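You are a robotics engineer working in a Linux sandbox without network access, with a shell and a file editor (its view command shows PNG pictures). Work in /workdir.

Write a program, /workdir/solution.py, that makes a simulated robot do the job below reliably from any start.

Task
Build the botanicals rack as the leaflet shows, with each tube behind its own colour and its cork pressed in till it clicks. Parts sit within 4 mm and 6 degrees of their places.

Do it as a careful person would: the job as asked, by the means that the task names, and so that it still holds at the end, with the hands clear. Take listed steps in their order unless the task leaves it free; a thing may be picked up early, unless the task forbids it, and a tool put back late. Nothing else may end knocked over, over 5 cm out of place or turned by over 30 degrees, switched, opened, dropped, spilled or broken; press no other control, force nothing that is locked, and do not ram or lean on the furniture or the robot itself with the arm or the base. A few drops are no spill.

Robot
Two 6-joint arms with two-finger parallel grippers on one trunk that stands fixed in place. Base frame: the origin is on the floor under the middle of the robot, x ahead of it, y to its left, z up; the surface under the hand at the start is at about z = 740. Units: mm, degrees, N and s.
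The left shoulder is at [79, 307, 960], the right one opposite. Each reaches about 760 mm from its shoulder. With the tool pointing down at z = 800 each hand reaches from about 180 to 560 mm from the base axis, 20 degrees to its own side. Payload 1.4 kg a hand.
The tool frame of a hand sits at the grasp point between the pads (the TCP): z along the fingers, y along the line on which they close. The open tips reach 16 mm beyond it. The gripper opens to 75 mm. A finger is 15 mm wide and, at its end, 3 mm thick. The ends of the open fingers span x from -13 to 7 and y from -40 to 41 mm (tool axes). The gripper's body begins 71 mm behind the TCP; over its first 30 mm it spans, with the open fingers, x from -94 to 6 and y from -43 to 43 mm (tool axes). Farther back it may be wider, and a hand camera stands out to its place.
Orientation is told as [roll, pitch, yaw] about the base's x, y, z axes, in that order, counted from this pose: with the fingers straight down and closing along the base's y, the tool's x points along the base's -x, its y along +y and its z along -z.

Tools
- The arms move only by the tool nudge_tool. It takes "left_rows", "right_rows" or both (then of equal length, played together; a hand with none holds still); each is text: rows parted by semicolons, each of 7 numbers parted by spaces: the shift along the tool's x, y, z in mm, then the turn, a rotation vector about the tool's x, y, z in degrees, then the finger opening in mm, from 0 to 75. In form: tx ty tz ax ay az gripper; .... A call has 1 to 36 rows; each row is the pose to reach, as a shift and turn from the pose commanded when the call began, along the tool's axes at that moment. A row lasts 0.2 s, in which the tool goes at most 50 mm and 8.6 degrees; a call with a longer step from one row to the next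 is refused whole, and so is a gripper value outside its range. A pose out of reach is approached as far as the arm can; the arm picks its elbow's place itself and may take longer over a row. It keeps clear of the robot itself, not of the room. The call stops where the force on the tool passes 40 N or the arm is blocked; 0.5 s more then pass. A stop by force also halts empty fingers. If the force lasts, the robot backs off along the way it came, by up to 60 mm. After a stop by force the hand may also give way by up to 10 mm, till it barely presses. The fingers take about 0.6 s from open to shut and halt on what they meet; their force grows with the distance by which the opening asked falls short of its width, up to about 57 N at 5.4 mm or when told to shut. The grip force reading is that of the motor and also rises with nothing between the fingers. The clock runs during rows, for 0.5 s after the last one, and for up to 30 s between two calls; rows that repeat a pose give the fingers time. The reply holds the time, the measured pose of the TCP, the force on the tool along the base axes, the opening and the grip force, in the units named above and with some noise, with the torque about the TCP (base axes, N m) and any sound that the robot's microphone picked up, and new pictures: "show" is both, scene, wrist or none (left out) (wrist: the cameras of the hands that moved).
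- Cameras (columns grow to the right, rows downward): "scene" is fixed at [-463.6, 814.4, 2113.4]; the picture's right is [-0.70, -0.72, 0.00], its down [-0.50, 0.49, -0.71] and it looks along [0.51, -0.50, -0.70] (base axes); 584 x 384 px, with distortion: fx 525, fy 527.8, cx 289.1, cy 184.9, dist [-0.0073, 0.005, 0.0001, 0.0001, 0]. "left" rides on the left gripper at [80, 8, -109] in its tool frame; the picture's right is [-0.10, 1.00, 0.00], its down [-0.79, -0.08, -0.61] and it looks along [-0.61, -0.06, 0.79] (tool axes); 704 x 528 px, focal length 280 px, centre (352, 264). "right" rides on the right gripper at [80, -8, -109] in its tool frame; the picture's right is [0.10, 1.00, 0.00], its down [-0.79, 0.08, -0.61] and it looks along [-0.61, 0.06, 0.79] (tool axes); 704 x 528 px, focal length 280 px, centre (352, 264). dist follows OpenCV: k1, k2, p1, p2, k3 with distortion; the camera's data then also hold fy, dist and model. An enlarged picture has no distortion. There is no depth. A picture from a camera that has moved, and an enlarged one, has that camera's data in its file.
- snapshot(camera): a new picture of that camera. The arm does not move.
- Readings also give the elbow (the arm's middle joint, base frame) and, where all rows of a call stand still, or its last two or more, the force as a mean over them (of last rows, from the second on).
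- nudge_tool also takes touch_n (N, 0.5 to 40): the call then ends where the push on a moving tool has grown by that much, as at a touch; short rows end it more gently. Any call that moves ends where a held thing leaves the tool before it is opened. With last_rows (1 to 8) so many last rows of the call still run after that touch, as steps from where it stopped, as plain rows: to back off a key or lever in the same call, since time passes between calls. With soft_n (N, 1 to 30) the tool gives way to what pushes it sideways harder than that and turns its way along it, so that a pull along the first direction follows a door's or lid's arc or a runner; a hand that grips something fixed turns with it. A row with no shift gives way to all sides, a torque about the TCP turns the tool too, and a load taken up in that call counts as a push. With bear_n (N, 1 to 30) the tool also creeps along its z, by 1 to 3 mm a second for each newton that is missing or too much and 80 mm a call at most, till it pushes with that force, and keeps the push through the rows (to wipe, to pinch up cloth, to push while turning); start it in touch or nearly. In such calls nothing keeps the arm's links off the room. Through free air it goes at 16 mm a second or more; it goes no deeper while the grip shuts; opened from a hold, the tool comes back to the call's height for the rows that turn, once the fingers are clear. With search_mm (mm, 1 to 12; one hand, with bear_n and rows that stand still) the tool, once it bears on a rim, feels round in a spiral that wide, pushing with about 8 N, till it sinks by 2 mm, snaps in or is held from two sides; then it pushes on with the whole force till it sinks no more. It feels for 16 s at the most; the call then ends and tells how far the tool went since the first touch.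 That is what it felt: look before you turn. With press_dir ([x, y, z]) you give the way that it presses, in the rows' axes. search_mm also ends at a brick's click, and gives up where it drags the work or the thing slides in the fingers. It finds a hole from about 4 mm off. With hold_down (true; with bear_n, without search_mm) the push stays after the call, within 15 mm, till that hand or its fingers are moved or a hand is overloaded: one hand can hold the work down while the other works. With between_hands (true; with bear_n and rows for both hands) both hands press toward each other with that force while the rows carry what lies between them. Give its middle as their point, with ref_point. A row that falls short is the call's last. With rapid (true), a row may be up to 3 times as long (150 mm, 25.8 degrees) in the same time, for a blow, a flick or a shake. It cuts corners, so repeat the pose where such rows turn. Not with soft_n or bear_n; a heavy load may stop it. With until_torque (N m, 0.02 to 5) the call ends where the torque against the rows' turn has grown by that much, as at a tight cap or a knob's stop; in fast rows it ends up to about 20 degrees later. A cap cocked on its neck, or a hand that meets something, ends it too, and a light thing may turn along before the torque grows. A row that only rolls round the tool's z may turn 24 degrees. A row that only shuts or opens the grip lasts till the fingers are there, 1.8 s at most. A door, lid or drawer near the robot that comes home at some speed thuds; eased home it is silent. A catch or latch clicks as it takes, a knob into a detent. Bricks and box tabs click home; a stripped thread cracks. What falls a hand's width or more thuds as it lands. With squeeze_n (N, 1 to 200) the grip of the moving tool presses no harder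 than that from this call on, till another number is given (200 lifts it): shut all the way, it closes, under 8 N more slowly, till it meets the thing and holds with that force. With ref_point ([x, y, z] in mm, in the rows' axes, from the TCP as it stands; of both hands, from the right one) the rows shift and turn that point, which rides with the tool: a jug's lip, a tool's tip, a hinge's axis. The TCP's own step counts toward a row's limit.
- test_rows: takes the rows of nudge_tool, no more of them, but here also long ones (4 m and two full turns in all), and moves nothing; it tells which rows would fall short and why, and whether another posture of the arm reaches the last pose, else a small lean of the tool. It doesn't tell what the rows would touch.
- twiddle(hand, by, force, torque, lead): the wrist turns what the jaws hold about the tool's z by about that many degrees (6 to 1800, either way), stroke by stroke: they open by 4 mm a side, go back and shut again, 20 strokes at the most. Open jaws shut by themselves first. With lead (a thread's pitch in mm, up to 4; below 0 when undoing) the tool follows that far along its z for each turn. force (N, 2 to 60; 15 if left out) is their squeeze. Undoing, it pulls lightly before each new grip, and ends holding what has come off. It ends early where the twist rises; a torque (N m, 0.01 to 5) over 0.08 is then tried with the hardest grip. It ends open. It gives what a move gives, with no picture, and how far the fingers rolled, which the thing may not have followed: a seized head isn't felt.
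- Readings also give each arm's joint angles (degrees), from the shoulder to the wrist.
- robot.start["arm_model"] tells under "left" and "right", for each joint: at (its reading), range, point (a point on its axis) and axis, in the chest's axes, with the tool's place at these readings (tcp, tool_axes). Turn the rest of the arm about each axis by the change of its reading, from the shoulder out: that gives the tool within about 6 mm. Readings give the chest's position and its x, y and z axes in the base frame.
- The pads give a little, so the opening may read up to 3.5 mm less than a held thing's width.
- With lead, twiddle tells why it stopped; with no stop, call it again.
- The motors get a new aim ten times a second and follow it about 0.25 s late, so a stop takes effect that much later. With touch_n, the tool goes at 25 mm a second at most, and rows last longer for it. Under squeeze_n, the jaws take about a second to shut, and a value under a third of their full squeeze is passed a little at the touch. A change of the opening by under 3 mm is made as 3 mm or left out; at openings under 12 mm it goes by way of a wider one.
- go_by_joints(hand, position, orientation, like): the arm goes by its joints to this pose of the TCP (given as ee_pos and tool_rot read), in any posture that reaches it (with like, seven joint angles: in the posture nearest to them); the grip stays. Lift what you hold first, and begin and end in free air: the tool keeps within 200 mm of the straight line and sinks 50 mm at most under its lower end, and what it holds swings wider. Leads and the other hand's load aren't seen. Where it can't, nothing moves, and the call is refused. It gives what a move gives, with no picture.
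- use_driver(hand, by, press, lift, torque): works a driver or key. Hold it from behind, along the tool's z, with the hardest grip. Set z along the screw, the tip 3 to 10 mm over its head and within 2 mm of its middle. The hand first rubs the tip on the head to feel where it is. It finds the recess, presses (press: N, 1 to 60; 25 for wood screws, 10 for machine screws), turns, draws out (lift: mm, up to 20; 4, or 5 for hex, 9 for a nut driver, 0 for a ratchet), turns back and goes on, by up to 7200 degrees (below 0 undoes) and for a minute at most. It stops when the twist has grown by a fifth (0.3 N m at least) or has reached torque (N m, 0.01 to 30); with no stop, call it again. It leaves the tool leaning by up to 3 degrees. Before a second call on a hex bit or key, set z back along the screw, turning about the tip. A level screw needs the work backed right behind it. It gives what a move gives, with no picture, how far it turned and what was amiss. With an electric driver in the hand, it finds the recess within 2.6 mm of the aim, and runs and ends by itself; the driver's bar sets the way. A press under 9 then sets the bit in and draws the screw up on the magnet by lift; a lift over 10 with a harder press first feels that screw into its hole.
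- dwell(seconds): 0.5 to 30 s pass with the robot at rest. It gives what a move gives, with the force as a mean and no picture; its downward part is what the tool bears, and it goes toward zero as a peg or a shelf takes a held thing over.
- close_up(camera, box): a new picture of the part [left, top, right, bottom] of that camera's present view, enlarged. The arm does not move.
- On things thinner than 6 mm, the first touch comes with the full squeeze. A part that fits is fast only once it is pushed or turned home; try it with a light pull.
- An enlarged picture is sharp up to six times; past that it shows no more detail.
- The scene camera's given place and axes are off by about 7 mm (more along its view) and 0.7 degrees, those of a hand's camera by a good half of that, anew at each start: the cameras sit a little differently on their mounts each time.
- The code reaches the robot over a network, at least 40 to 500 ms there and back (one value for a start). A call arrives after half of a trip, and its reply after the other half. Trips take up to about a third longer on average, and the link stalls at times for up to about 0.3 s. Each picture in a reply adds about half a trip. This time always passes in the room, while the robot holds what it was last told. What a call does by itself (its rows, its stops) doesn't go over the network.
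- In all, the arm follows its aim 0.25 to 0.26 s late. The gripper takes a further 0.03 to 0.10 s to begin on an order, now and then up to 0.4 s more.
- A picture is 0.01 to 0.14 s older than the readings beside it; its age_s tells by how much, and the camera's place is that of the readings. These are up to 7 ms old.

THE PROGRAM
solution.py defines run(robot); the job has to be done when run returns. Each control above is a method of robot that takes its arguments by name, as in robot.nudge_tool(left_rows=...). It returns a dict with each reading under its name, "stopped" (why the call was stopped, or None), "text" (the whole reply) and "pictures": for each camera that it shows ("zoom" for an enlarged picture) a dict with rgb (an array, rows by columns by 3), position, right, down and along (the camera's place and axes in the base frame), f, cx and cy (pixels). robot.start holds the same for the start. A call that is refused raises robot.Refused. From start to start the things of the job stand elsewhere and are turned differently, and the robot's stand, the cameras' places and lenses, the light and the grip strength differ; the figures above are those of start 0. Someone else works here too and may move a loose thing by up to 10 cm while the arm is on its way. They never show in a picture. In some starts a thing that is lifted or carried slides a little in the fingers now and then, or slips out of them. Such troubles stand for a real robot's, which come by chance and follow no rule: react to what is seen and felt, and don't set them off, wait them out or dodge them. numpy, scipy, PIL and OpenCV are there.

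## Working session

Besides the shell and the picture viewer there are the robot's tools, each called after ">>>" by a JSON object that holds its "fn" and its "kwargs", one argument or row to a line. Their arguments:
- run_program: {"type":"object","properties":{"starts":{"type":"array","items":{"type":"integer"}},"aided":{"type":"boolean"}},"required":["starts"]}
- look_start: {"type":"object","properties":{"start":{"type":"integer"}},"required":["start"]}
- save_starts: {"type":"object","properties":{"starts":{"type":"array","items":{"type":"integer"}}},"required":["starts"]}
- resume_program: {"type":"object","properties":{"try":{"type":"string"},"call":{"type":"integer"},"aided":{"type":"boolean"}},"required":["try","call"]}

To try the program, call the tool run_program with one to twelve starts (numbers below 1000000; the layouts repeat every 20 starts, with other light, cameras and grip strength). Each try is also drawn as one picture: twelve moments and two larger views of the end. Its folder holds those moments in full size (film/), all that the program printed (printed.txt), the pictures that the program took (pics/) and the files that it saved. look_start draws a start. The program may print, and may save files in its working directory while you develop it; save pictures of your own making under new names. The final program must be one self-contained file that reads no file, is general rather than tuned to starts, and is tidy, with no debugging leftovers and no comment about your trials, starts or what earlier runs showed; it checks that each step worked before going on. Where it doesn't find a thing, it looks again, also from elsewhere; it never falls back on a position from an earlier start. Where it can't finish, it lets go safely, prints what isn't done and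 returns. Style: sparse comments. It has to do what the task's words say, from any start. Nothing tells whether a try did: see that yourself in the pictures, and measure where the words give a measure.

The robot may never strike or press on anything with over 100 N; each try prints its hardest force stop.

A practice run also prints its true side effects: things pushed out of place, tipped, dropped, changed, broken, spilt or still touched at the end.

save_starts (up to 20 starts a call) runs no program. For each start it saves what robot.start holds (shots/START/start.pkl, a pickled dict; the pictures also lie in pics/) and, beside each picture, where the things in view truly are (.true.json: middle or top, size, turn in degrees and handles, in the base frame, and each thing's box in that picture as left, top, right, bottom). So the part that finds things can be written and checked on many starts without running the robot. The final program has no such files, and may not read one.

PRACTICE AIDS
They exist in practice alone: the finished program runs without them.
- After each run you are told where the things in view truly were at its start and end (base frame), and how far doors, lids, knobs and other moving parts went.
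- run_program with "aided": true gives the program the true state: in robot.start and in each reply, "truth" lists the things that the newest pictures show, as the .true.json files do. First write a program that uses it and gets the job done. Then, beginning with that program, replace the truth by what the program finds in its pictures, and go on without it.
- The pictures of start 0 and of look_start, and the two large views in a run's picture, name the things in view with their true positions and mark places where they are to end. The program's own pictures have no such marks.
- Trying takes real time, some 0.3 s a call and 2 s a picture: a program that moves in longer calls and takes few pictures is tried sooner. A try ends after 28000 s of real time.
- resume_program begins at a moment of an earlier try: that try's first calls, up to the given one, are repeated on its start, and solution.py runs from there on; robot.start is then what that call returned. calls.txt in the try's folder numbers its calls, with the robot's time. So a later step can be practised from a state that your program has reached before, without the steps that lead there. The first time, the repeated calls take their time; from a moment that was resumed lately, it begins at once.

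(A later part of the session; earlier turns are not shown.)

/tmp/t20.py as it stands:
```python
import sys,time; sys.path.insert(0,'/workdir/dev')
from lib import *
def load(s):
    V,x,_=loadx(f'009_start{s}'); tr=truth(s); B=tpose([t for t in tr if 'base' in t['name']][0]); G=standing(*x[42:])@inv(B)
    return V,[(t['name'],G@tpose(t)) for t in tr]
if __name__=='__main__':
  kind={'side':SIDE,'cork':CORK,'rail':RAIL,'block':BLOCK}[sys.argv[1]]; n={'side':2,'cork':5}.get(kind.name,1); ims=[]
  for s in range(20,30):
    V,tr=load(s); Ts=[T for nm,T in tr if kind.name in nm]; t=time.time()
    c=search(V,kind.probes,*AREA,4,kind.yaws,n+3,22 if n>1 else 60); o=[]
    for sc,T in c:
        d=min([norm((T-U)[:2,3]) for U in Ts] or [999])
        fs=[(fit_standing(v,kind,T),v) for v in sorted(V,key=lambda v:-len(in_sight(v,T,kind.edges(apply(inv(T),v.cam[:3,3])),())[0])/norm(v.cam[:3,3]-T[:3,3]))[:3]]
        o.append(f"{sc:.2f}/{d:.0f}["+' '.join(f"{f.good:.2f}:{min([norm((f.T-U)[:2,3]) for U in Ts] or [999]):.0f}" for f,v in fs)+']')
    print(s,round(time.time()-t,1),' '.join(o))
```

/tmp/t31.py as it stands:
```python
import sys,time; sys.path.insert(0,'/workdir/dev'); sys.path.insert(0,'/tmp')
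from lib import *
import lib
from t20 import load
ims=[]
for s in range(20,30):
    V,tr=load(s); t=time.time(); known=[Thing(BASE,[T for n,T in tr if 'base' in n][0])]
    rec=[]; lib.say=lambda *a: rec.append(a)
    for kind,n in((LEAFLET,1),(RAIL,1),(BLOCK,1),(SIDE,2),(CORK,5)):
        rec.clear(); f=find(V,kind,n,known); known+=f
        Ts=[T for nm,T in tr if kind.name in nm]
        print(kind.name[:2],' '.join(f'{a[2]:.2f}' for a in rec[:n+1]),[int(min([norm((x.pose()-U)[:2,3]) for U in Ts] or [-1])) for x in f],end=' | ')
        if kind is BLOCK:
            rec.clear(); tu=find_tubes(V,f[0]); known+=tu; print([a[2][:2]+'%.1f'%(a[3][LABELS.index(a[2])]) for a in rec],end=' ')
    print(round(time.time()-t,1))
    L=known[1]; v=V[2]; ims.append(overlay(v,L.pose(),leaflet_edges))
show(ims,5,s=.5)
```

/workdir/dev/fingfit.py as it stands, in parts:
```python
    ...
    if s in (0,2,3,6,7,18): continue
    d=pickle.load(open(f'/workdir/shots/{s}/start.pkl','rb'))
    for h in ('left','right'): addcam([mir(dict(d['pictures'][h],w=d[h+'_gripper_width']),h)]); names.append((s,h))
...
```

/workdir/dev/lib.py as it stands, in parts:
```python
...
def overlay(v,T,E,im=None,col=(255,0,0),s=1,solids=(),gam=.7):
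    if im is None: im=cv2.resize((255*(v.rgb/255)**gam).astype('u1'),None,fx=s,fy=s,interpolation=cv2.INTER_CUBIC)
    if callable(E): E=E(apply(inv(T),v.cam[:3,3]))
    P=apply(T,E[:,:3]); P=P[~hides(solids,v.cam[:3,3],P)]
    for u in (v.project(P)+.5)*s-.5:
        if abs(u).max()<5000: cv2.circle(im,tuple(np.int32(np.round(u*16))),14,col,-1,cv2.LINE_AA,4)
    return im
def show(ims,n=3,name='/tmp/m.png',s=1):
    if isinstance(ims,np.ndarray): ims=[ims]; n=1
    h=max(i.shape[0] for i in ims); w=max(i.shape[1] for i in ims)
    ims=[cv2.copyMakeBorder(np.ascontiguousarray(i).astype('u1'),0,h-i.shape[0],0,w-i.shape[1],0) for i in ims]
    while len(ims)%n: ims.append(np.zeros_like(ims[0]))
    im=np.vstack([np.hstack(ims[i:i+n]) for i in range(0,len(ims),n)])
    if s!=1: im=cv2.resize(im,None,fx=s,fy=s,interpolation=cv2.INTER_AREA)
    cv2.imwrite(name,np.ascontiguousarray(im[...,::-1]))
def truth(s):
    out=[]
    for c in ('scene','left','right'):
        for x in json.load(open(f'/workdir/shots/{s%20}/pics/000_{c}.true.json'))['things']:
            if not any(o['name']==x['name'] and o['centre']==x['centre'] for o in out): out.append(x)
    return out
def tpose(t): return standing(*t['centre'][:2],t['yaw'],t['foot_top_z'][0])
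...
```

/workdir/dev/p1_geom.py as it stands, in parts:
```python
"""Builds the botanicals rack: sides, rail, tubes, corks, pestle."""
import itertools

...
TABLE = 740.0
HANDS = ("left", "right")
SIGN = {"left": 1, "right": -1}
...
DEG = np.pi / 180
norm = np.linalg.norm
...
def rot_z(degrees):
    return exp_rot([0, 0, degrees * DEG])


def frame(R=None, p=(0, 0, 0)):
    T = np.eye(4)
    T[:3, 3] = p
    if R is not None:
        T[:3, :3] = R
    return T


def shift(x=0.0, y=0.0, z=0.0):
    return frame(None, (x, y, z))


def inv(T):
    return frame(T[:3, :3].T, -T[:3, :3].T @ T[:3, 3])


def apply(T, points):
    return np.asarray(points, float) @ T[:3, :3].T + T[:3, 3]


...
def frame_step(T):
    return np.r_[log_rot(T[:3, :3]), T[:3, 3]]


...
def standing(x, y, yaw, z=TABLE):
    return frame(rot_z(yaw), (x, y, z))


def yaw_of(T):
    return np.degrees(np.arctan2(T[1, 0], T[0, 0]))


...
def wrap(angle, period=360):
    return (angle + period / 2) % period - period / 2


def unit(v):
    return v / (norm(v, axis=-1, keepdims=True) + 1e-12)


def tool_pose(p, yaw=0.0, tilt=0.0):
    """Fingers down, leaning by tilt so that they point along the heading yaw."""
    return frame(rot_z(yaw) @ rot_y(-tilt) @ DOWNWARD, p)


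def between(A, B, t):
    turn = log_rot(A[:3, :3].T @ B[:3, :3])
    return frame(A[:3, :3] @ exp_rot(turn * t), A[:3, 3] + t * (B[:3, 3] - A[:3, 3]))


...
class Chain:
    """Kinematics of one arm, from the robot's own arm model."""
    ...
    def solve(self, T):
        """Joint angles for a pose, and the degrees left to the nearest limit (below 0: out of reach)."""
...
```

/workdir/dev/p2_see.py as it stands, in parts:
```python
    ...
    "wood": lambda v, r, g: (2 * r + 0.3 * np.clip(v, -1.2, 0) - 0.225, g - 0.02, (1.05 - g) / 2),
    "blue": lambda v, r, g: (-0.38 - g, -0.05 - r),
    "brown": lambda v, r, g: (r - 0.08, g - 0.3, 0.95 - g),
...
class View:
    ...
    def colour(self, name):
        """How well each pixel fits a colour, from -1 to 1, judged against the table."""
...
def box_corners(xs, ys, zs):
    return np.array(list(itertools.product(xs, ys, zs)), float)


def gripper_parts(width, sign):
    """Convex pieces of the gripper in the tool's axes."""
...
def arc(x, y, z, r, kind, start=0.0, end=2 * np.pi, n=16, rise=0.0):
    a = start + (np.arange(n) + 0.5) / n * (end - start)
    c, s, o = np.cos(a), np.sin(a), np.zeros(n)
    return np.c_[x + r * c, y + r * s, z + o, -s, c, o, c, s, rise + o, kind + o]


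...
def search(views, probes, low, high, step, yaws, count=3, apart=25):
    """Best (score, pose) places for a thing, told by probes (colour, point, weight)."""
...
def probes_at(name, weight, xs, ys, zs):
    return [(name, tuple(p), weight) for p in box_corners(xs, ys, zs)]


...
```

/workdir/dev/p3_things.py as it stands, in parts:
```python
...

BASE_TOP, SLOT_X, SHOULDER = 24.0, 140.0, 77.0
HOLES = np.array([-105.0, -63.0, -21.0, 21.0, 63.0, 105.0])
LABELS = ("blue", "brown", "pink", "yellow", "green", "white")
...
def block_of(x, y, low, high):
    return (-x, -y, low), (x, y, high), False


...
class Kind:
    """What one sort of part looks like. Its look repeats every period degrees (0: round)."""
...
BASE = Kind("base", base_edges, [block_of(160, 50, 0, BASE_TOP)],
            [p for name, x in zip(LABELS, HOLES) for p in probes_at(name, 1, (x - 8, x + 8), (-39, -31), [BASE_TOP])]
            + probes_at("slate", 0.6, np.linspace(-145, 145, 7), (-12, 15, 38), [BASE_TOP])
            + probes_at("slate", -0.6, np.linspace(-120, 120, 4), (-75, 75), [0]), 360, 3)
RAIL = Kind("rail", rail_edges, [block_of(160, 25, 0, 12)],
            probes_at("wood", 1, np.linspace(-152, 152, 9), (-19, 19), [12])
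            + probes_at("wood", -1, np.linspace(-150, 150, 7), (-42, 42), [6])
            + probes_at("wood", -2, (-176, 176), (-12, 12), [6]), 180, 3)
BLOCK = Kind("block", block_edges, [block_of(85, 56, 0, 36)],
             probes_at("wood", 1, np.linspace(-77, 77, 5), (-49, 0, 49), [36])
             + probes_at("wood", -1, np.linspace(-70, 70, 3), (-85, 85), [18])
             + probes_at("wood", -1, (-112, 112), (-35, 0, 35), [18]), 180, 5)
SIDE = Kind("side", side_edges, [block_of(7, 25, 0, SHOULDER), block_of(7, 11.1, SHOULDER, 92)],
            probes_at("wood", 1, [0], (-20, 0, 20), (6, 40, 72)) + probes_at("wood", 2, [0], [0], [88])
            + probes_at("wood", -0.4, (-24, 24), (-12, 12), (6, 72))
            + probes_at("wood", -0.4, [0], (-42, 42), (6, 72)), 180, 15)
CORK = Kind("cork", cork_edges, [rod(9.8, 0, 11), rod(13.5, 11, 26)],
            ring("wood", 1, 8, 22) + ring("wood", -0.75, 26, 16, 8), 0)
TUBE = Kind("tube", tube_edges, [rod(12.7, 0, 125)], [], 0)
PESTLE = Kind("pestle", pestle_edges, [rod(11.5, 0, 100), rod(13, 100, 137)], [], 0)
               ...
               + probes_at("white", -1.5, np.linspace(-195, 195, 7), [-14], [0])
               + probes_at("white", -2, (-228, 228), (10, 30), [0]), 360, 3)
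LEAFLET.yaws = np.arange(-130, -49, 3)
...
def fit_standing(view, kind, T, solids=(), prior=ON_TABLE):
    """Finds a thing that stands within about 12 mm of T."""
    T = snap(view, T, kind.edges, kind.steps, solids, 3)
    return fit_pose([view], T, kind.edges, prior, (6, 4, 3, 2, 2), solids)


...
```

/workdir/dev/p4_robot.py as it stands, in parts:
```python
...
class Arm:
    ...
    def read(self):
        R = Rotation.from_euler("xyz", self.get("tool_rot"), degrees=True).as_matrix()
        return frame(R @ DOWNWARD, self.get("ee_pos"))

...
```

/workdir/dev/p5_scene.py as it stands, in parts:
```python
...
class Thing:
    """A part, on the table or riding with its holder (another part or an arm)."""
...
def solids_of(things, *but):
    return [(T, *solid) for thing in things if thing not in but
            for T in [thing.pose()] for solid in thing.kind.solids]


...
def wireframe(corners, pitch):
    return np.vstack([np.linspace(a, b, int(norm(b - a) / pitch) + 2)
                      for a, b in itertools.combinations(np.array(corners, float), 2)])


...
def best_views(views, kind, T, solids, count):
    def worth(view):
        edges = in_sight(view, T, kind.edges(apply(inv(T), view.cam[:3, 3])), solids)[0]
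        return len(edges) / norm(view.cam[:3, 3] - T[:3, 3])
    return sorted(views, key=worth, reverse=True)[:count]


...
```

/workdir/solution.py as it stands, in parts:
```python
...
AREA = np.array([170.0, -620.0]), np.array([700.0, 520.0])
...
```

View /tmp/m.png

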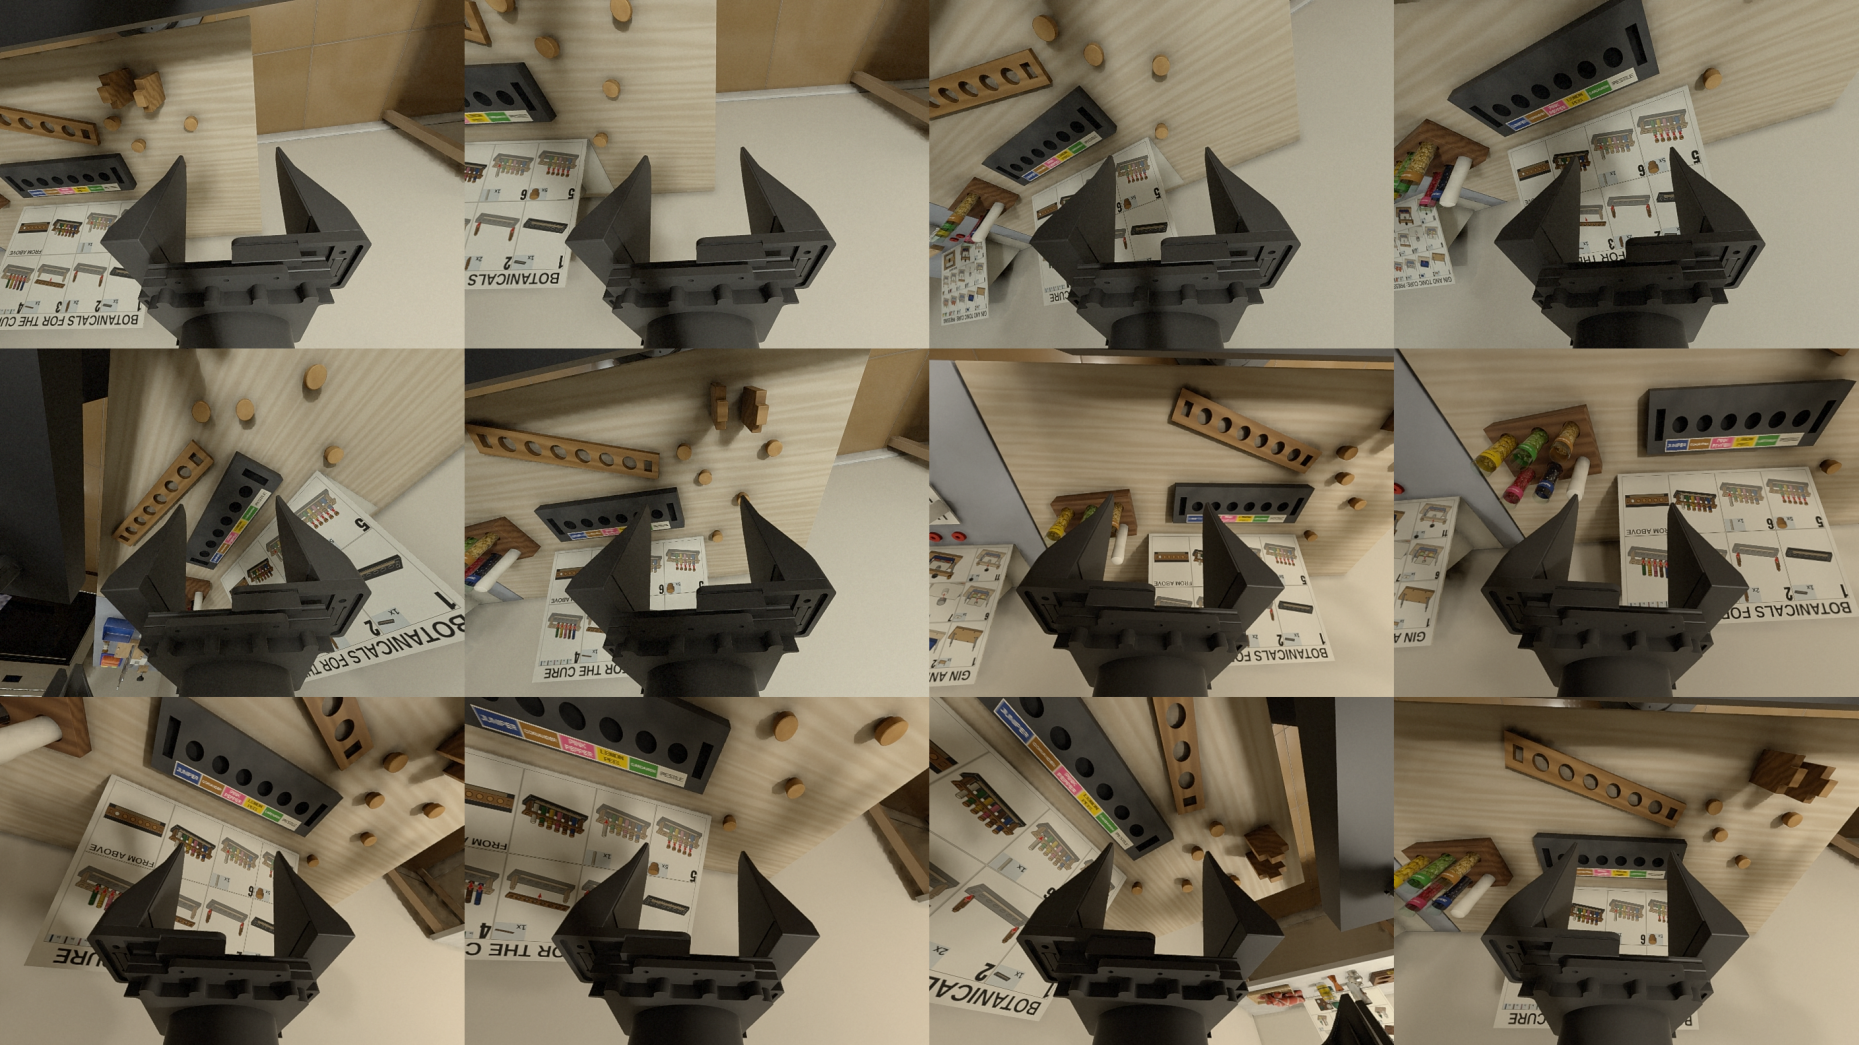

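```bash
cd /workdir; cat > /tmp/t32.py <<'E'
import sys,time; sys.path.insert(0,'/workdir/dev'); sys.path.insert(0,'/tmp')
from lib import *
from t20 import load
ims=[]
for s in range(20,30):
    V,tr=load(s); tu=np.array([T[:2,3] for n,T in tr if 'tube' in n and 'block' not in n or 'pestle' in n]); c=tu.mean(0); o=[]
    for sc,T in search(V,BLOCK.probes,*AREA,4,BLOCK.yaws,4,60):
        vs=best_views(V,BLOCK,T,(),3); fs=[fit_standing(v,BLOCK,T) for v in vs]
        o.append(f"{sc:.2f}/{norm(T[:2,3]-c):.0f}["+' '.join(f"{f.good:.2f}:{norm(f.T[:2,3]-c):.0f}" for f in fs)+']')
        if s==20 and norm(T[:2,3]-c)<30: ims+=[overlay(v,f.T,block_edges) for v,f in zip(vs,fs)]
    print(s,len(tu),*o)
    if s==20: ims+=[np.dstack([(v.colour('wood')+1)*127]*3) for v in V[6:9]]
show(ims,3,s=.7)
E
python3 /tmp/t32.py
```

```text
20 6 0.56/25[0.21:33 0.28:26 0.31:17] 0.34/82[0.22:97 0.39:94 0.21:69] 0.26/49[0.21:38 0.31:40 0.27:42] 0.25/298[0.36:297 0.39:296 0.51:295]
21 6 0.54/5[0.81:2 0.73:3 0.76:3] 0.35/78[0.28:73 0.25:81 0.37:68] 0.26/72[0.22:64 0.24:67 0.37:73] 0.23/87[0.23:86 0.31:71 0.25:100]
22 6 0.53/8[0.89:1 0.90:2 0.76:5] 0.29/61[0.24:49 0.21:48 0.18:72] 0.28/68[0.16:75 0.18:67 0.20:82] 0.23/58[0.21:61 0.28:67 0.22:51]
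23 6 0.48/4[0.86:3 0.81:5 0.89:4] 0.38/69[0.31:82 0.42:78 0.42:74] 0.25/688[0.23:696 0.32:693 0.21:689] 0.24/646[0.14:634 0.29:639 0.21:633]
24 6 0.52/6[0.86:1 0.91:1 0.73:4] 0.38/66[0.41:73 0.52:64 0.51:56] 0.26/584[0.18:585 0.32:588 0.16:572] 0.24/279[0.40:273 0.29:278 0.47:285]
25 6 0.56/5[0.86:3 0.79:5 0.88:3] 0.32/65[0.40:52 0.37:64 0.32:67] 0.22/67[0.19:62 0.19:62 0.22:61] 0.22/597[0.21:580 0.25:590 0.15:584]
26 6 0.43/4[0.83:2 0.94:1 0.80:2] 0.27/62[0.18:56 0.42:61 0.50:63] 0.23/614[0.13:628 0.11:608 0.24:621] 0.17/66[0.29:59 0.25:54 0.50:72]
27 6 0.59/4[0.93:3 0.81:3 0.60:9] 0.40/63[0.21:61 0.28:56 0.28:66] 0.28/530[0.17:518 0.17:527 0.25:523] 0.27/68[0.11:61 0.26:56 0.12:61]
28 6 0.60/5[0.89:1 0.81:2 0.77:2] 0.34/63[0.44:52 0.43:56 0.37:54] 0.29/575[0.28:581 0.30:578 0.15:583] 0.25/68[0.25:49 0.14:52 0.25:69]
29 6 0.59/6[0.84:2 0.82:3 0.87:1] 0.32/59[0.24:66 0.27:70 0.36:52] 0.28/87[0.29:88 0.26:86 0.30:74] 0.24/232[0.40:241 0.47:232 0.40:231]
```

View /tmp/m.png

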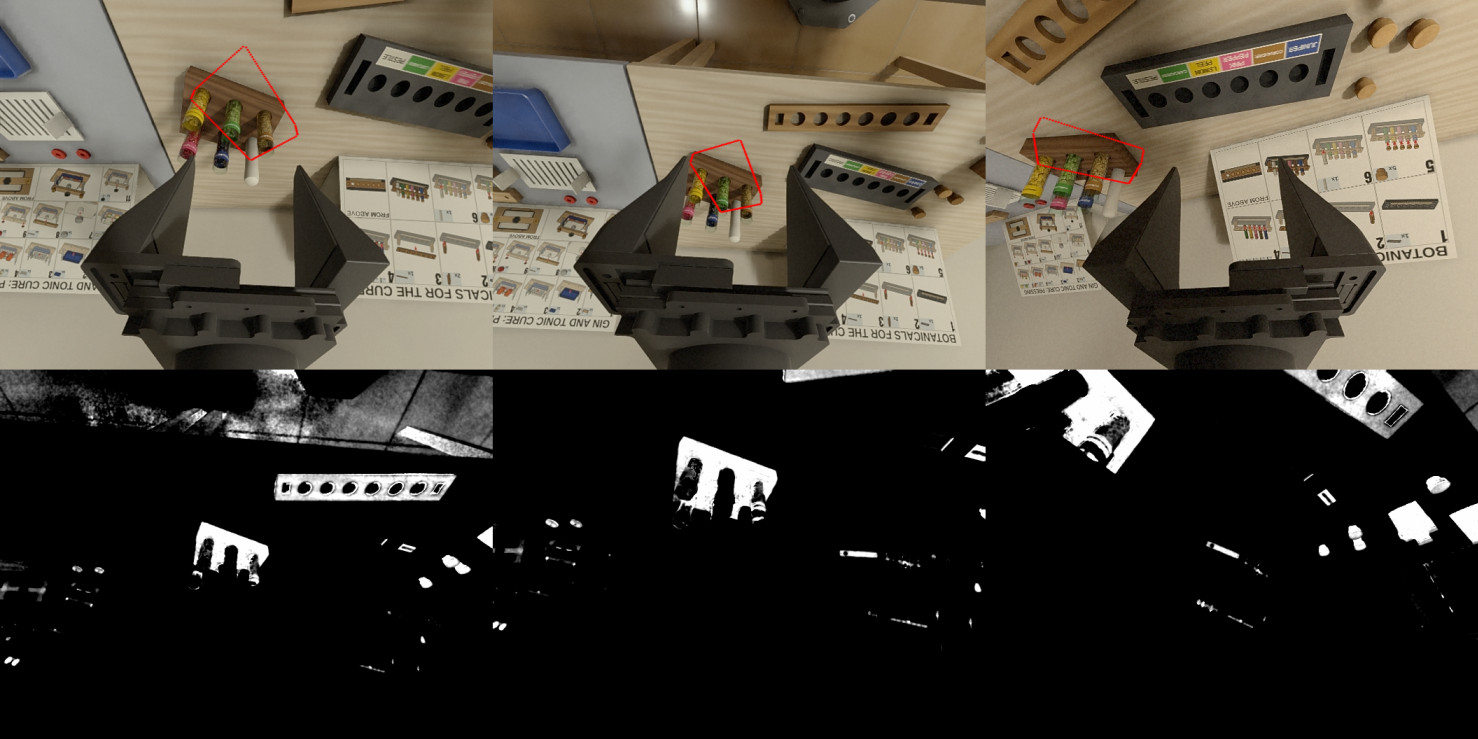

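```bash
cd /workdir; python3 - <<'E'
s=open('/workdir/dev/p2_see.py').read()
s=s.replace('''    "blue": lambda''','''    "vivid": lambda v, r, g: (np.hypot(r, 0.7 * g) - 0.28,),
    "blue": lambda''')
open('/workdir/dev/p2_see.py','w').write(s)
s=open('/workdir/dev/p3_things.py').read()
a=s.index('BLOCK = Kind'); b=s.index('SIDE = Kind')
s=s[:a]+'''BLOCK = Kind("block", block_edges, [block_of(85, 56, 0, 36)],
             probes_at("wood", 1, (-78, -27, 27, 78), (-49, 0, 49), [36])
             + probes_at("vivid", 1, (-78, -27, 27, 78), (-49, 49), [36])
             + probes_at("vivid", 1.5, (-55, 0, 55), (-30, 30), (70, 106))
             + probes_at("wood", -1, np.linspace(-70, 70, 3), (-85, 85), [18])
             + probes_at("wood", -1, (-112, 112), (-35, 0, 35), [18]), 180, 5)
'''+s[b:]
open('/workdir/dev/p3_things.py','w').write(s)
E
python3 /tmp/t32.py; python3 /tmp/t31.py
```

```text
20 6 0.59/4[0.88:3 0.88:6 0.84:4] 0.35/65[0.29:51 0.35:59 0.35:53] 0.21/60[0.45:46 0.44:47 0.50:65] 0.21/82[0.16:76 0.26:79 0.20:89]
21 6 0.52/2[0.81:2 0.74:3 0.77:3] 0.24/63[0.31:56 0.23:63 0.30:60] 0.22/59[0.31:66 0.40:46 0.35:69] 0.16/61[0.31:52 0.24:70 0.37:53]
22 6 0.54/7[0.89:1 0.90:2 0.76:5] 0.30/69[0.28:58 0.22:70 0.29:63] 0.16/63[0.42:49 0.40:62 0.45:50] 0.14/86[0.16:89 0.19:92 0.26:76]
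23 6 0.42/1[0.86:3 0.81:5 0.89:4] 0.23/64[0.13:54 0.34:73 0.22:49] 0.15/90[0.37:91 0.40:95 0.37:93] 0.09/60[0.51:56 0.47:53 0.45:78]
24 6 0.43/3[0.85:1 0.91:1 0.73:4] 0.25/58[0.45:62 0.31:45 0.31:46] 0.17/61[0.25:60 0.21:60 0.20:61] 0.15/256[0.59:260 0.44:271 0.45:258]
25 6 0.50/2[0.86:3 0.88:3 0.79:5] 0.17/67[0.25:56 0.21:65 0.20:58] 0.16/60[0.16:70 0.27:54 0.35:73] 0.13/317[0.11:317 0.03:303 0.12:318]
26 6 0.38/4[0.84:2 0.94:1 0.80:2] 0.15/63[0.18:58 0.18:70 0.26:59] 0.13/66[0.45:73 0.43:70 0.55:73] 0.03/65[0.23:56 0.30:49 0.38:51]
27 6 0.51/4[0.93:3 0.81:3 0.60:9] 0.20/63[0.58:49 0.44:75 0.29:47] 0.19/64[0.43:49 0.41:50 0.41:54] 0.09/65[0.16:59 0.25:55 0.22:57]
28 6 0.47/5[0.90:1 0.81:2 0.77:2] 0.21/93[0.28:97 0.23:82 0.33:79] 0.17/68[0.23:66 0.35:69 0.30:76] 0.13/66[0.34:70 0.40:74 0.52:59]
29 6 0.57/2[0.83:2 0.82:3 0.87:1] 0.27/63[0.27:51 0.36:77 0.31:65] 0.22/61[0.44:49 0.41:68 0.48:43] 0.15/112[0.30:103 0.31:98 0.25:98]
le 1.37 1.07 [-1] | ra 1.85 1.29 [1] | bl 1.47 0.70 [-1] | ['pi1.0', 'ye1.0', 'bl0.4', 'gr0.9', 'wh0.4', 'br0.5'] si 1.66 1.65 1.07 [3, 1] | co 1.77 1.73 1.73 1.72 1.52 1.14 [2, 1, 3, 1, 3] | 2.6
le 1.37 1.07 [92] | ra 1.84 1.27 [0] | bl 1.31 [-1] | ['pi1.0', 'ye1.0', 'bl0.5', 'gr0.9', 'wh0.5', 'br0.4'] si 1.66 1.64 0.99 [1, 0] | co 1.81 1.77 1.74 1.72 1.58 1.17 [1, 4, 2, 0, 0] | 2.4
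le 1.39 1.12 [-1] | ra 1.78 1.26 [1] | bl 1.43 0.60 [-1] | ['pi0.9', 'ye0.8', 'bl0.1', 'gr0.8', 'wh-0.0', 'br0.4'] si 1.55 1.39 0.89 [2, 0] | co 1.72 1.69 1.67 1.67 1.65 1.09 [3, 4, 2, 2, 2] | 2.4
le 1.36 0.79 [-1] | ra 1.81 1.26 [0] | bl 1.29 [3] | ['pi1.0', 'ye1.0', 'bl0.7', 'gr1.0', 'wh0.8', 'br0.6'] si 1.58 1.45 1.11 [3, 1] | co 1.84 1.81 1.79 1.76 1.75 1.16 [2, 3, 2, 2, 1] | 2.3
le 1.35 1.11 [-1] | ra 1.77 1.28 [0] | bl 1.31 [1] | ['pi1.0', 'ye1.0', 'bl0.6', 'gr1.0', 'wh0.5', 'br0.7'] si 1.63 1.62 0.69 [1, 0] | co 1.79 1.76 1.76 1.76 1.64 1.15 [5, 3, 6, 4, 0] | 2.3
le 1.36 1.01 [-1] | ra 1.73 1.08 [1] | bl 1.36 [2] | ['pi0.9', 'ye0.2', 'bl0.3', 'gr0.5', 'wh0.4', 'br0.4'] si 1.55 1.50 0.77 [1, 5] | co 1.69 1.69 1.65 1.65 1.59 1.02 [5, 2, 1, 1, 0] | 2.3
le 1.26 1.22 [-1] | ra 1.65 1.11 [0] | bl 1.28 [1] | ['pi1.0', 'ye1.0', 'bl0.5', 'gr0.9', 'wh0.4', 'br0.5'] si 1.55 1.54 0.99 [0, 1] | co 1.72 1.68 1.68 1.66 1.64 1.11 [3, 2, 4, 3, 2] | 2.2
le 1.29 1.08 [-1] | ra 1.83 1.29 [1] | bl 1.38 [2] | ['pi1.0', 'ye1.0', 'bl0.1', 'gr1.0', 'wh0.2', 'br0.7'] si 1.68 1.61 1.08 [2, 1] | co 1.78 1.76 1.74 1.74 1.70 1.19 [1, 2, 2, 3, 1] | 2.3
le 1.37 0.84 [-1] | ra 1.85 1.22 [0] | bl 1.33 [0] | ['pi1.0', 'ye0.9', 'bl0.6', 'gr0.8', 'wh0.4', 'br0.7'] si 1.52 1.52 0.99 [1, 1] | co 1.82 1.81 1.77 1.75 1.67 1.17 [1, 4, 3, 2, 0] | 2.4
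le 1.21 1.07 [-1] | ra 1.86 1.26 [1] | bl 1.42 0.61 [-1] | ['pi1.0', 'ye0.8', 'bl0.3', 'gr0.9', 'wh0.3', 'br0.4'] si 1.62 1.61 1.13 [1, 1] | co 1.79 1.73 1.70 1.69 1.67 1.18 [0, 1, 1, 3, 5] | 2.5
```

View /tmp/m.png

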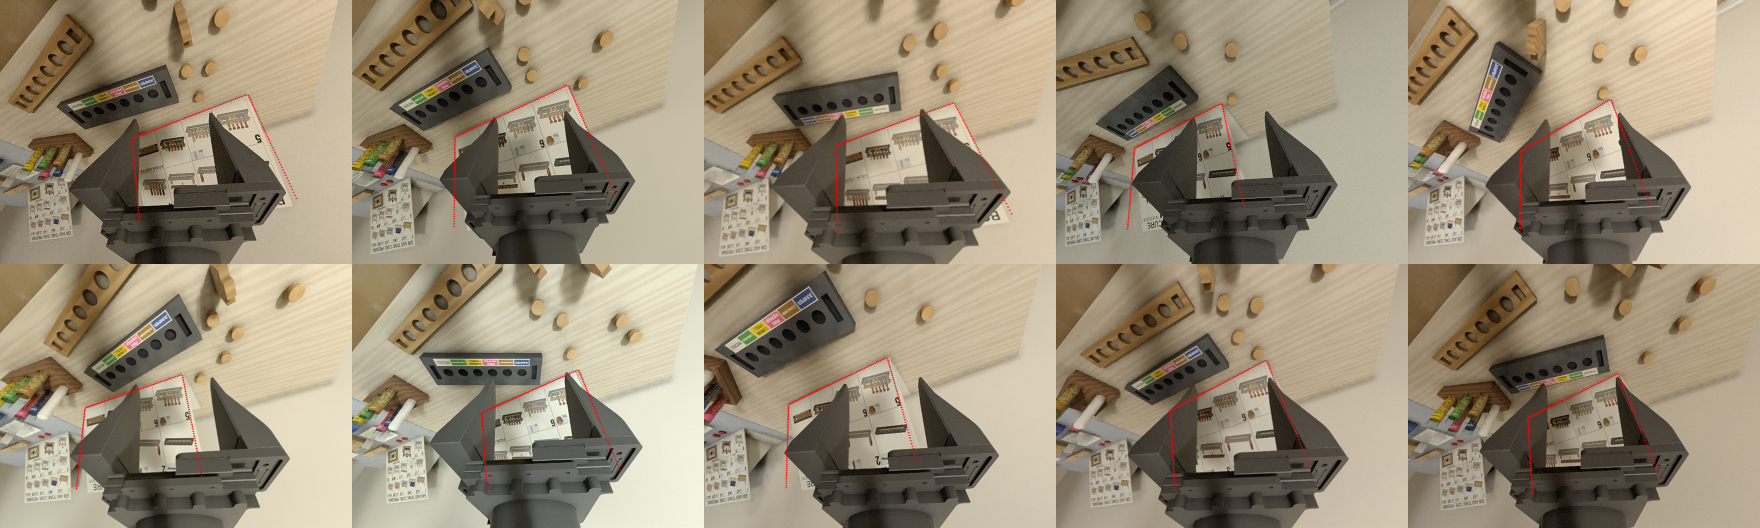

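```bash
cd /workdir; python3 - <<'E'
s=open('/workdir/dev/p3_things.py').read()
s=s.replace("(-12, 12), [6]), 180, 3)","(-12, 12), [6]), 180, 3, 1.4)")
s=s.replace("(-35, 0, 35), [18]), 180, 5)","(-35, 0, 35), [18]), 180, 5, 1.0)")
s=s.replace("(-42, 42), (6, 72)), 180, 15)","(-42, 42), (6, 72)), 180, 15, 1.2)")
s=s.replace("26, 16, 8), 0)","26, 16, 8), 0, 0, 1.3)")
s=s.replace("(10, 30), [0]), 360, 3)","(10, 30), [0]), 360, 3, 0.9)")
s=s.replace("BASE_TOP, SLOT_X, SHOULDER = 24.0, 140.0, 77.0","BASE_TOP, SLOT_X, SHOULDER = 24.0, 140.0, 77.0\nSLOT_FLOOR, HOLE_FLOOR = 8.0, 8.0")
open('/workdir/dev/p3_things.py','w').write(s)
E
cat > dev/p6_plan.py <<'E'


# ------------------------------------------------------ grips and routes

class Grip:
    """How a kind of part is taken: across width, with the fingertips at height tip."""

    def __init__(self, width, tip, heading, tilts, best, slack):
        self.width, self.tip, self.heading = width, tip, heading
        self.tilts, self.best, self.slack = tilts, best, slack

    def hold(self, tilt):
        """The tool's pose in the part's axes."""
        return tool_pose((0, 0, self.tip), self.heading, tilt) @ shift(z=-16)


GRIPS = {
    SIDE: Grip(14, 54, 90, range(-10, 51, 10), 10, 22),
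    RAIL: Grip(50, 2, 0, range(-20, 31, 10), 0, 20),
    TUBE: Grip(25, 100, 90, range(0, 51, 5), 15, 16),
    PESTLE: Grip(25, 108, 90, range(0, 51, 5), 15, 16),
    CORK: Grip(27, 14, 90, range(0, 46, 5), 10, 20),
}
RELEASE = 8.0


@functools.cache
def hand_cloud(opening, sign):
    """Points spread over the gripper, its camera and the wrist."""
    pieces = [wireframe(part, 7 if i < 4 else 18) for i, part in enumerate(gripper_parts(opening, sign))]
    pieces.append(wireframe(box_corners((0, 104), (sign * 8 - 20, sign * 8 + 20), (-100, -135)), 20))
    pieces.append(box_corners((60, 88), (sign * 8 - 20, sign * 8 + 20), [-88]))
    pieces += [arc(-44, 0, z, 50, 0, n=14)[:, :3] for z in range(-110, -280, -25)]
    points = np.vstack(pieces)
    return points[np.unique(np.round(points / 3), axis=0, return_index=True)[1]]


def clearance(arm, T, opening, solids, most=30.0):
    """The gap between the hand at T and the things; all but the fingertips keep off the table."""
    cloud = hand_cloud(round(opening), SIGN[arm.hand])
    points = apply(T, cloud)
    return gap(solids, points, min(most, points[cloud[:, 2] < -20, 2].min() - TABLE))


def turned(kind, T):
    """The poses in which a part at T looks the same."""
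    return [T @ frame(rot_z(turn)) for turn in range(0, 360, kind.period or 10)]


def best_stance(arm, kind, T, hold, opening, solids, rise):
    """The best (worth, pose of the part) in which to hold a part at T and lift it by rise."""
    options = []
    for pose in turned(kind, T):
        tool = pose @ hold
        bearing = np.degrees(np.arctan2(*(tool[:3, 3] - arm.chain.points[0])[1::-1]))
        askew = abs(wrap(yaw_of(tool) + 180 - bearing))
        room = min(arm.room(tool), arm.room(shift(z=rise) @ tool)) if askew < 112 else -1
        if room > 3:
            options.append((min(room, 16) / 2 - askew / 40, pose))
    best = (-np.inf, None)
    for worth, pose in sorted(options, key=lambda option: -option[0]):
        if worth + 10 < best[0]:
            break
        clear = clearance(arm, pose @ hold, opening, solids, 10)
        if clear > 1.5 and worth + clear > best[0]:
            best = (worth + clear, pose)
    return best


def raised(T, z):
    return shift(z=max(0, z - T[2, 3])) @ T


def route(arm, goal, cloud, solids):
    """Corners of a clear way to goal that starts and ends upright; None if there is none."""
    start = arm.pose()

    def passable(A, B, margin):
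        step = frame_step(inv(A) @ B)
        for t in np.linspace(0, 1, int(norm(step[3:]) / 20 + norm(step[:3]) / DEG / 8) + 2):
            T = between(A, B, t)
            points = apply(T, cloud)
            if arm.room(T) < 1 or points[:, 2].min() < TABLE + margin or gap(solids, points, margin) < margin:
                return False
        return True

    def column(T, margin):
        poses = []
        for lift in range(0, 280, 20):
            if arm.room(shift(z=lift) @ T) < 1:
                break
            if passable(shift(z=lift) @ T, shift(z=lift) @ T, margin):
                poses.append(shift(z=lift) @ T)
        return poses[:2] + poses[2::2][:3]

    middle = between(start, goal, 0.5)
    inward = unit(arm.chain.points[0] - middle[:3, 3]) * [1, 1, 0]
    vias = [[]] + [[raised(shift(*(inward * pull)) @ middle, z)] for pull in (0, 70, 140, -70) for z in (940, 1020)]
    for margin in (22, 12):
        ways = [[A, *via, B] for A in column(start, margin) for B in column(goal, margin) for via in vias]
        ways.sort(key=lambda way: norm(np.diff([T[:3, 3] for T in [start, *way, goal]], axis=0), axis=1).sum()
                  + 40 * len(way))
        known = {}
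        for way in ways:
            for A, B in zip(way, way[1:]):
                if (id(A), id(B)) not in known:
                    known[id(A), id(B)] = passable(A, B, margin)
                if not known[id(A), id(B)]:
                    break
            else:
                way.append(goal)
                return [B for A, B in zip([start] + way, way) if norm(A - B) > 1e-6]
    return None
E
sed -i 's/^import itertools/import functools\nimport itertools/' dev/p1_geom.py
cat > /tmp/t33.py <<'E'
import sys,time; sys.path.insert(0,'/workdir/dev'); sys.path.insert(0,'/tmp')
from lib import *
class FA:
    def __init__(s,st,h): s.hand=h; s.chain=Chain(st,h)
    def room(s,T): return s.chain.solve(T)[1]
NM={'juniper':'blue','coriander':'brown','pink':'pink','lemon':'yellow','cardamom':'green','pestle':'white'}
def world(s):
    tr=truth(s); g=lambda n:[tpose(t) for t in tr if n in t['name']]
    base=Thing(BASE,g('rack base')[0]); W=dict(base=base,rail=Thing(RAIL,g('holed')[0]),sides=[Thing(SIDE,T) for T in g('rack side')],corks=[Thing(CORK,T) for T in g('cork')])
    W['tubes']=[Thing(PESTLE if k=='pestle' else TUBE,g(k)[0],v) for k,v in NM.items() if g(k)]
    c=np.mean([t.pose()[:3,3] for t in W['tubes']],0); W['block']=Thing(BLOCK,standing(c[0],c[1],yaw_of(W['tubes'][0].pose())))
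    W['all']=[base,W['rail'],W['block']]+W['sides']+W['corks']+W['tubes']
    return W
def plan(arms,things,cands,goal,rise):
    best=(-99,)
    for th in cands:
        g=GRIPS[th.kind]; sol=solids_of(things,th)
        for a in arms:
            for tilt in g.tilts:
                h=g.hold(tilt); p=best_stance(a,th.kind,th.pose(),h,g.width+g.slack,sol,rise[0])
                if p[1] is None: continue
                q=best_stance(a,th.kind,goal,h,g.width+RELEASE,sol,rise[1])
                w=min(p[0],q[0])+.2*(p[0]+q[0])-abs(tilt-g.best)/8
                if w>best[0]: best=(w,th,a,tilt,p[0],q[0])
    return best
if __name__=='__main__':
  for s in range(20):
    st=pickle.load(open(f'/workdir/shots/{s}/start.pkl','rb')); arms=[FA(st,h) for h in HANDS]; W=world(s); B=W['base'].pose(); t=time.time(); o=[]
    def do(cands,goal,rise):
        b=plan(arms,W['all'],cands,goal,rise)
        th=b[1] if len(b)>1 else cands[0]
        o.append(f"{b[2].hand[0]}{b[3]}:{min(b[4:]):.0f}" if len(b)>1 else 'XX'); th.put(goal); cands.remove(th)
    for x in sorted((-140,140),key=lambda x:(B@shift(x))[1,3]): do(W['sides'],B@shift(x,0,8),(60,50))
    do([W['rail']],B@shift(0,0,85),(60,50)); o.append('|')
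    pe=W['tubes'][-1]
    for th in W['tubes'][:-1]: do([th],B@shift(HOLES[LABELS.index(th.name)],0,8),(60,110))
    o.append('|')
    for x in sorted(HOLES[:5],key=lambda x:(B@shift(x))[1,3]):
        if W['corks']: do(W['corks'],B@shift(x,0,8+114),(60,45))
    do([pe],B@shift(105,0,8),(60,110))
    print(s,*o,round(time.time()-t,1))
E
python3 /tmp/t33.py
```

```text
0 l40:17 l10:18 r20:16 | r35:15 r30:16 r25:16 r20:17 r15:17 | r20:14 l25:14 l20:13 l20:14 l20:13 r20:17 6.6
1 r30:17 l10:17 r0:16 | r25:16 r20:17 r15:17 r15:17 r15:17 | l25:13 l20:14 l15:14 l15:14 l10:14 r15:16 7.3
2 l20:17 l10:18 r20:17 | r15:17 r20:17 r25:16 r30:15 r50:13 | l25:13 l20:14 l20:13 l15:13 l15:14 XX 6.4
3 r10:16 l10:17 r0:16 | r15:17 r15:17 r15:17 r15:17 r15:17 | r10:14 r10:13 l30:14 l25:13 l20:13 r25:17 7.6
4 r30:15 l10:16 r0:16 | r15:17 r15:17 r15:17 r15:17 r15:17 | r20:14 l25:14 l20:14 l15:13 l10:14 r30:17 6.4
5 l40:17 l10:17 l10:16 | r40:15 r35:16 r30:16 r25:16 r20:17 | l20:13 l20:14 l15:14 l10:14 l25:14 r30:18 6.9
6 l30:17 l20:17 r20:17 | r45:15 r35:16 r30:16 r20:16 r20:17 | l25:14 l25:13 l25:14 l25:13 l25:13 r15:17 6.2
7 r10:12 l10:17 r0:17 | r20:17 r15:17 r15:17 r15:17 r15:17 | r10:14 l15:13 l10:14 l10:14 l10:14 r15:17 8.9
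8 XX l10:17 r20:17 | r30:16 r25:16 r20:16 r20:17 r15:17 | r25:13 l30:14 l25:13 l20:14 l20:14 r30:18 6.1
9 l30:17 l10:18 r30:17 | r20:17 r25:16 r30:15 r35:14 l50:14 | r25:13 l25:14 l20:14 l20:13 l20:14 XX 5.9
10 r40:17 l10:17 r20:16 | r30:16 r25:16 r20:17 r20:17 r15:17 | l35:13 l25:13 l20:13 l20:14 l15:14 r30:18 6.2
11 r40:17 l10:17 l20:17 | r25:16 r25:16 r20:17 r20:17 r15:17 | l30:13 l25:14 l20:14 l15:14 l20:14 r30:18 6.3
12 l20:17 l10:18 r10:17 | r35:16 r25:16 r20:17 r20:17 r15:17 | l20:14 l15:14 l15:14 l10:14 l10:14 r15:17 7.9
13 XX l10:18 l30:17 | r20:17 r25:16 r30:14 r40:14 | l35:13 l30:18 l25:13 l20:14 l20:13 r50:15 5.2
14 r30:17 l10:17 r10:17 | r30:16 r25:16 r20:17 r20:17 r15:17 | l20:14 l20:13 l15:14 l10:13 l10:14 r20:17 7.7
15 XX l10:17 l20:17 | r30:16 r25:16 r25:16 r25:16 r25:16 | l35:13 l30:14 l20:13 l15:13 l10:13 r30:18 6.1
16 l50:9 l10:17 l30:17 | r40:15 r35:16 r30:16 r25:16 r25:16 | r25:13 l25:13 l20:14 l20:14 l30:13 r30:18 5.6
17 r10:17 l10:17 r10:17 | r15:17 r15:17 r20:16 r20:15 r25:16 | r10:14 l30:13 l25:14 l20:13 l15:13 r40:17 6.9
18 XX l10:17 r30:16 | r20:17 r25:16 r25:16 r30:15 r35:15 | r25:13 l40:13 l35:13 l30:13 l25:13 r45:17 5.4
19 r50:17 l10:17 l30:17 | r40:15 r35:15 r30:16 r25:16 r25:16 | r25:13 l25:14 l20:13 l15:13 l15:14 r30:18 6.1
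```

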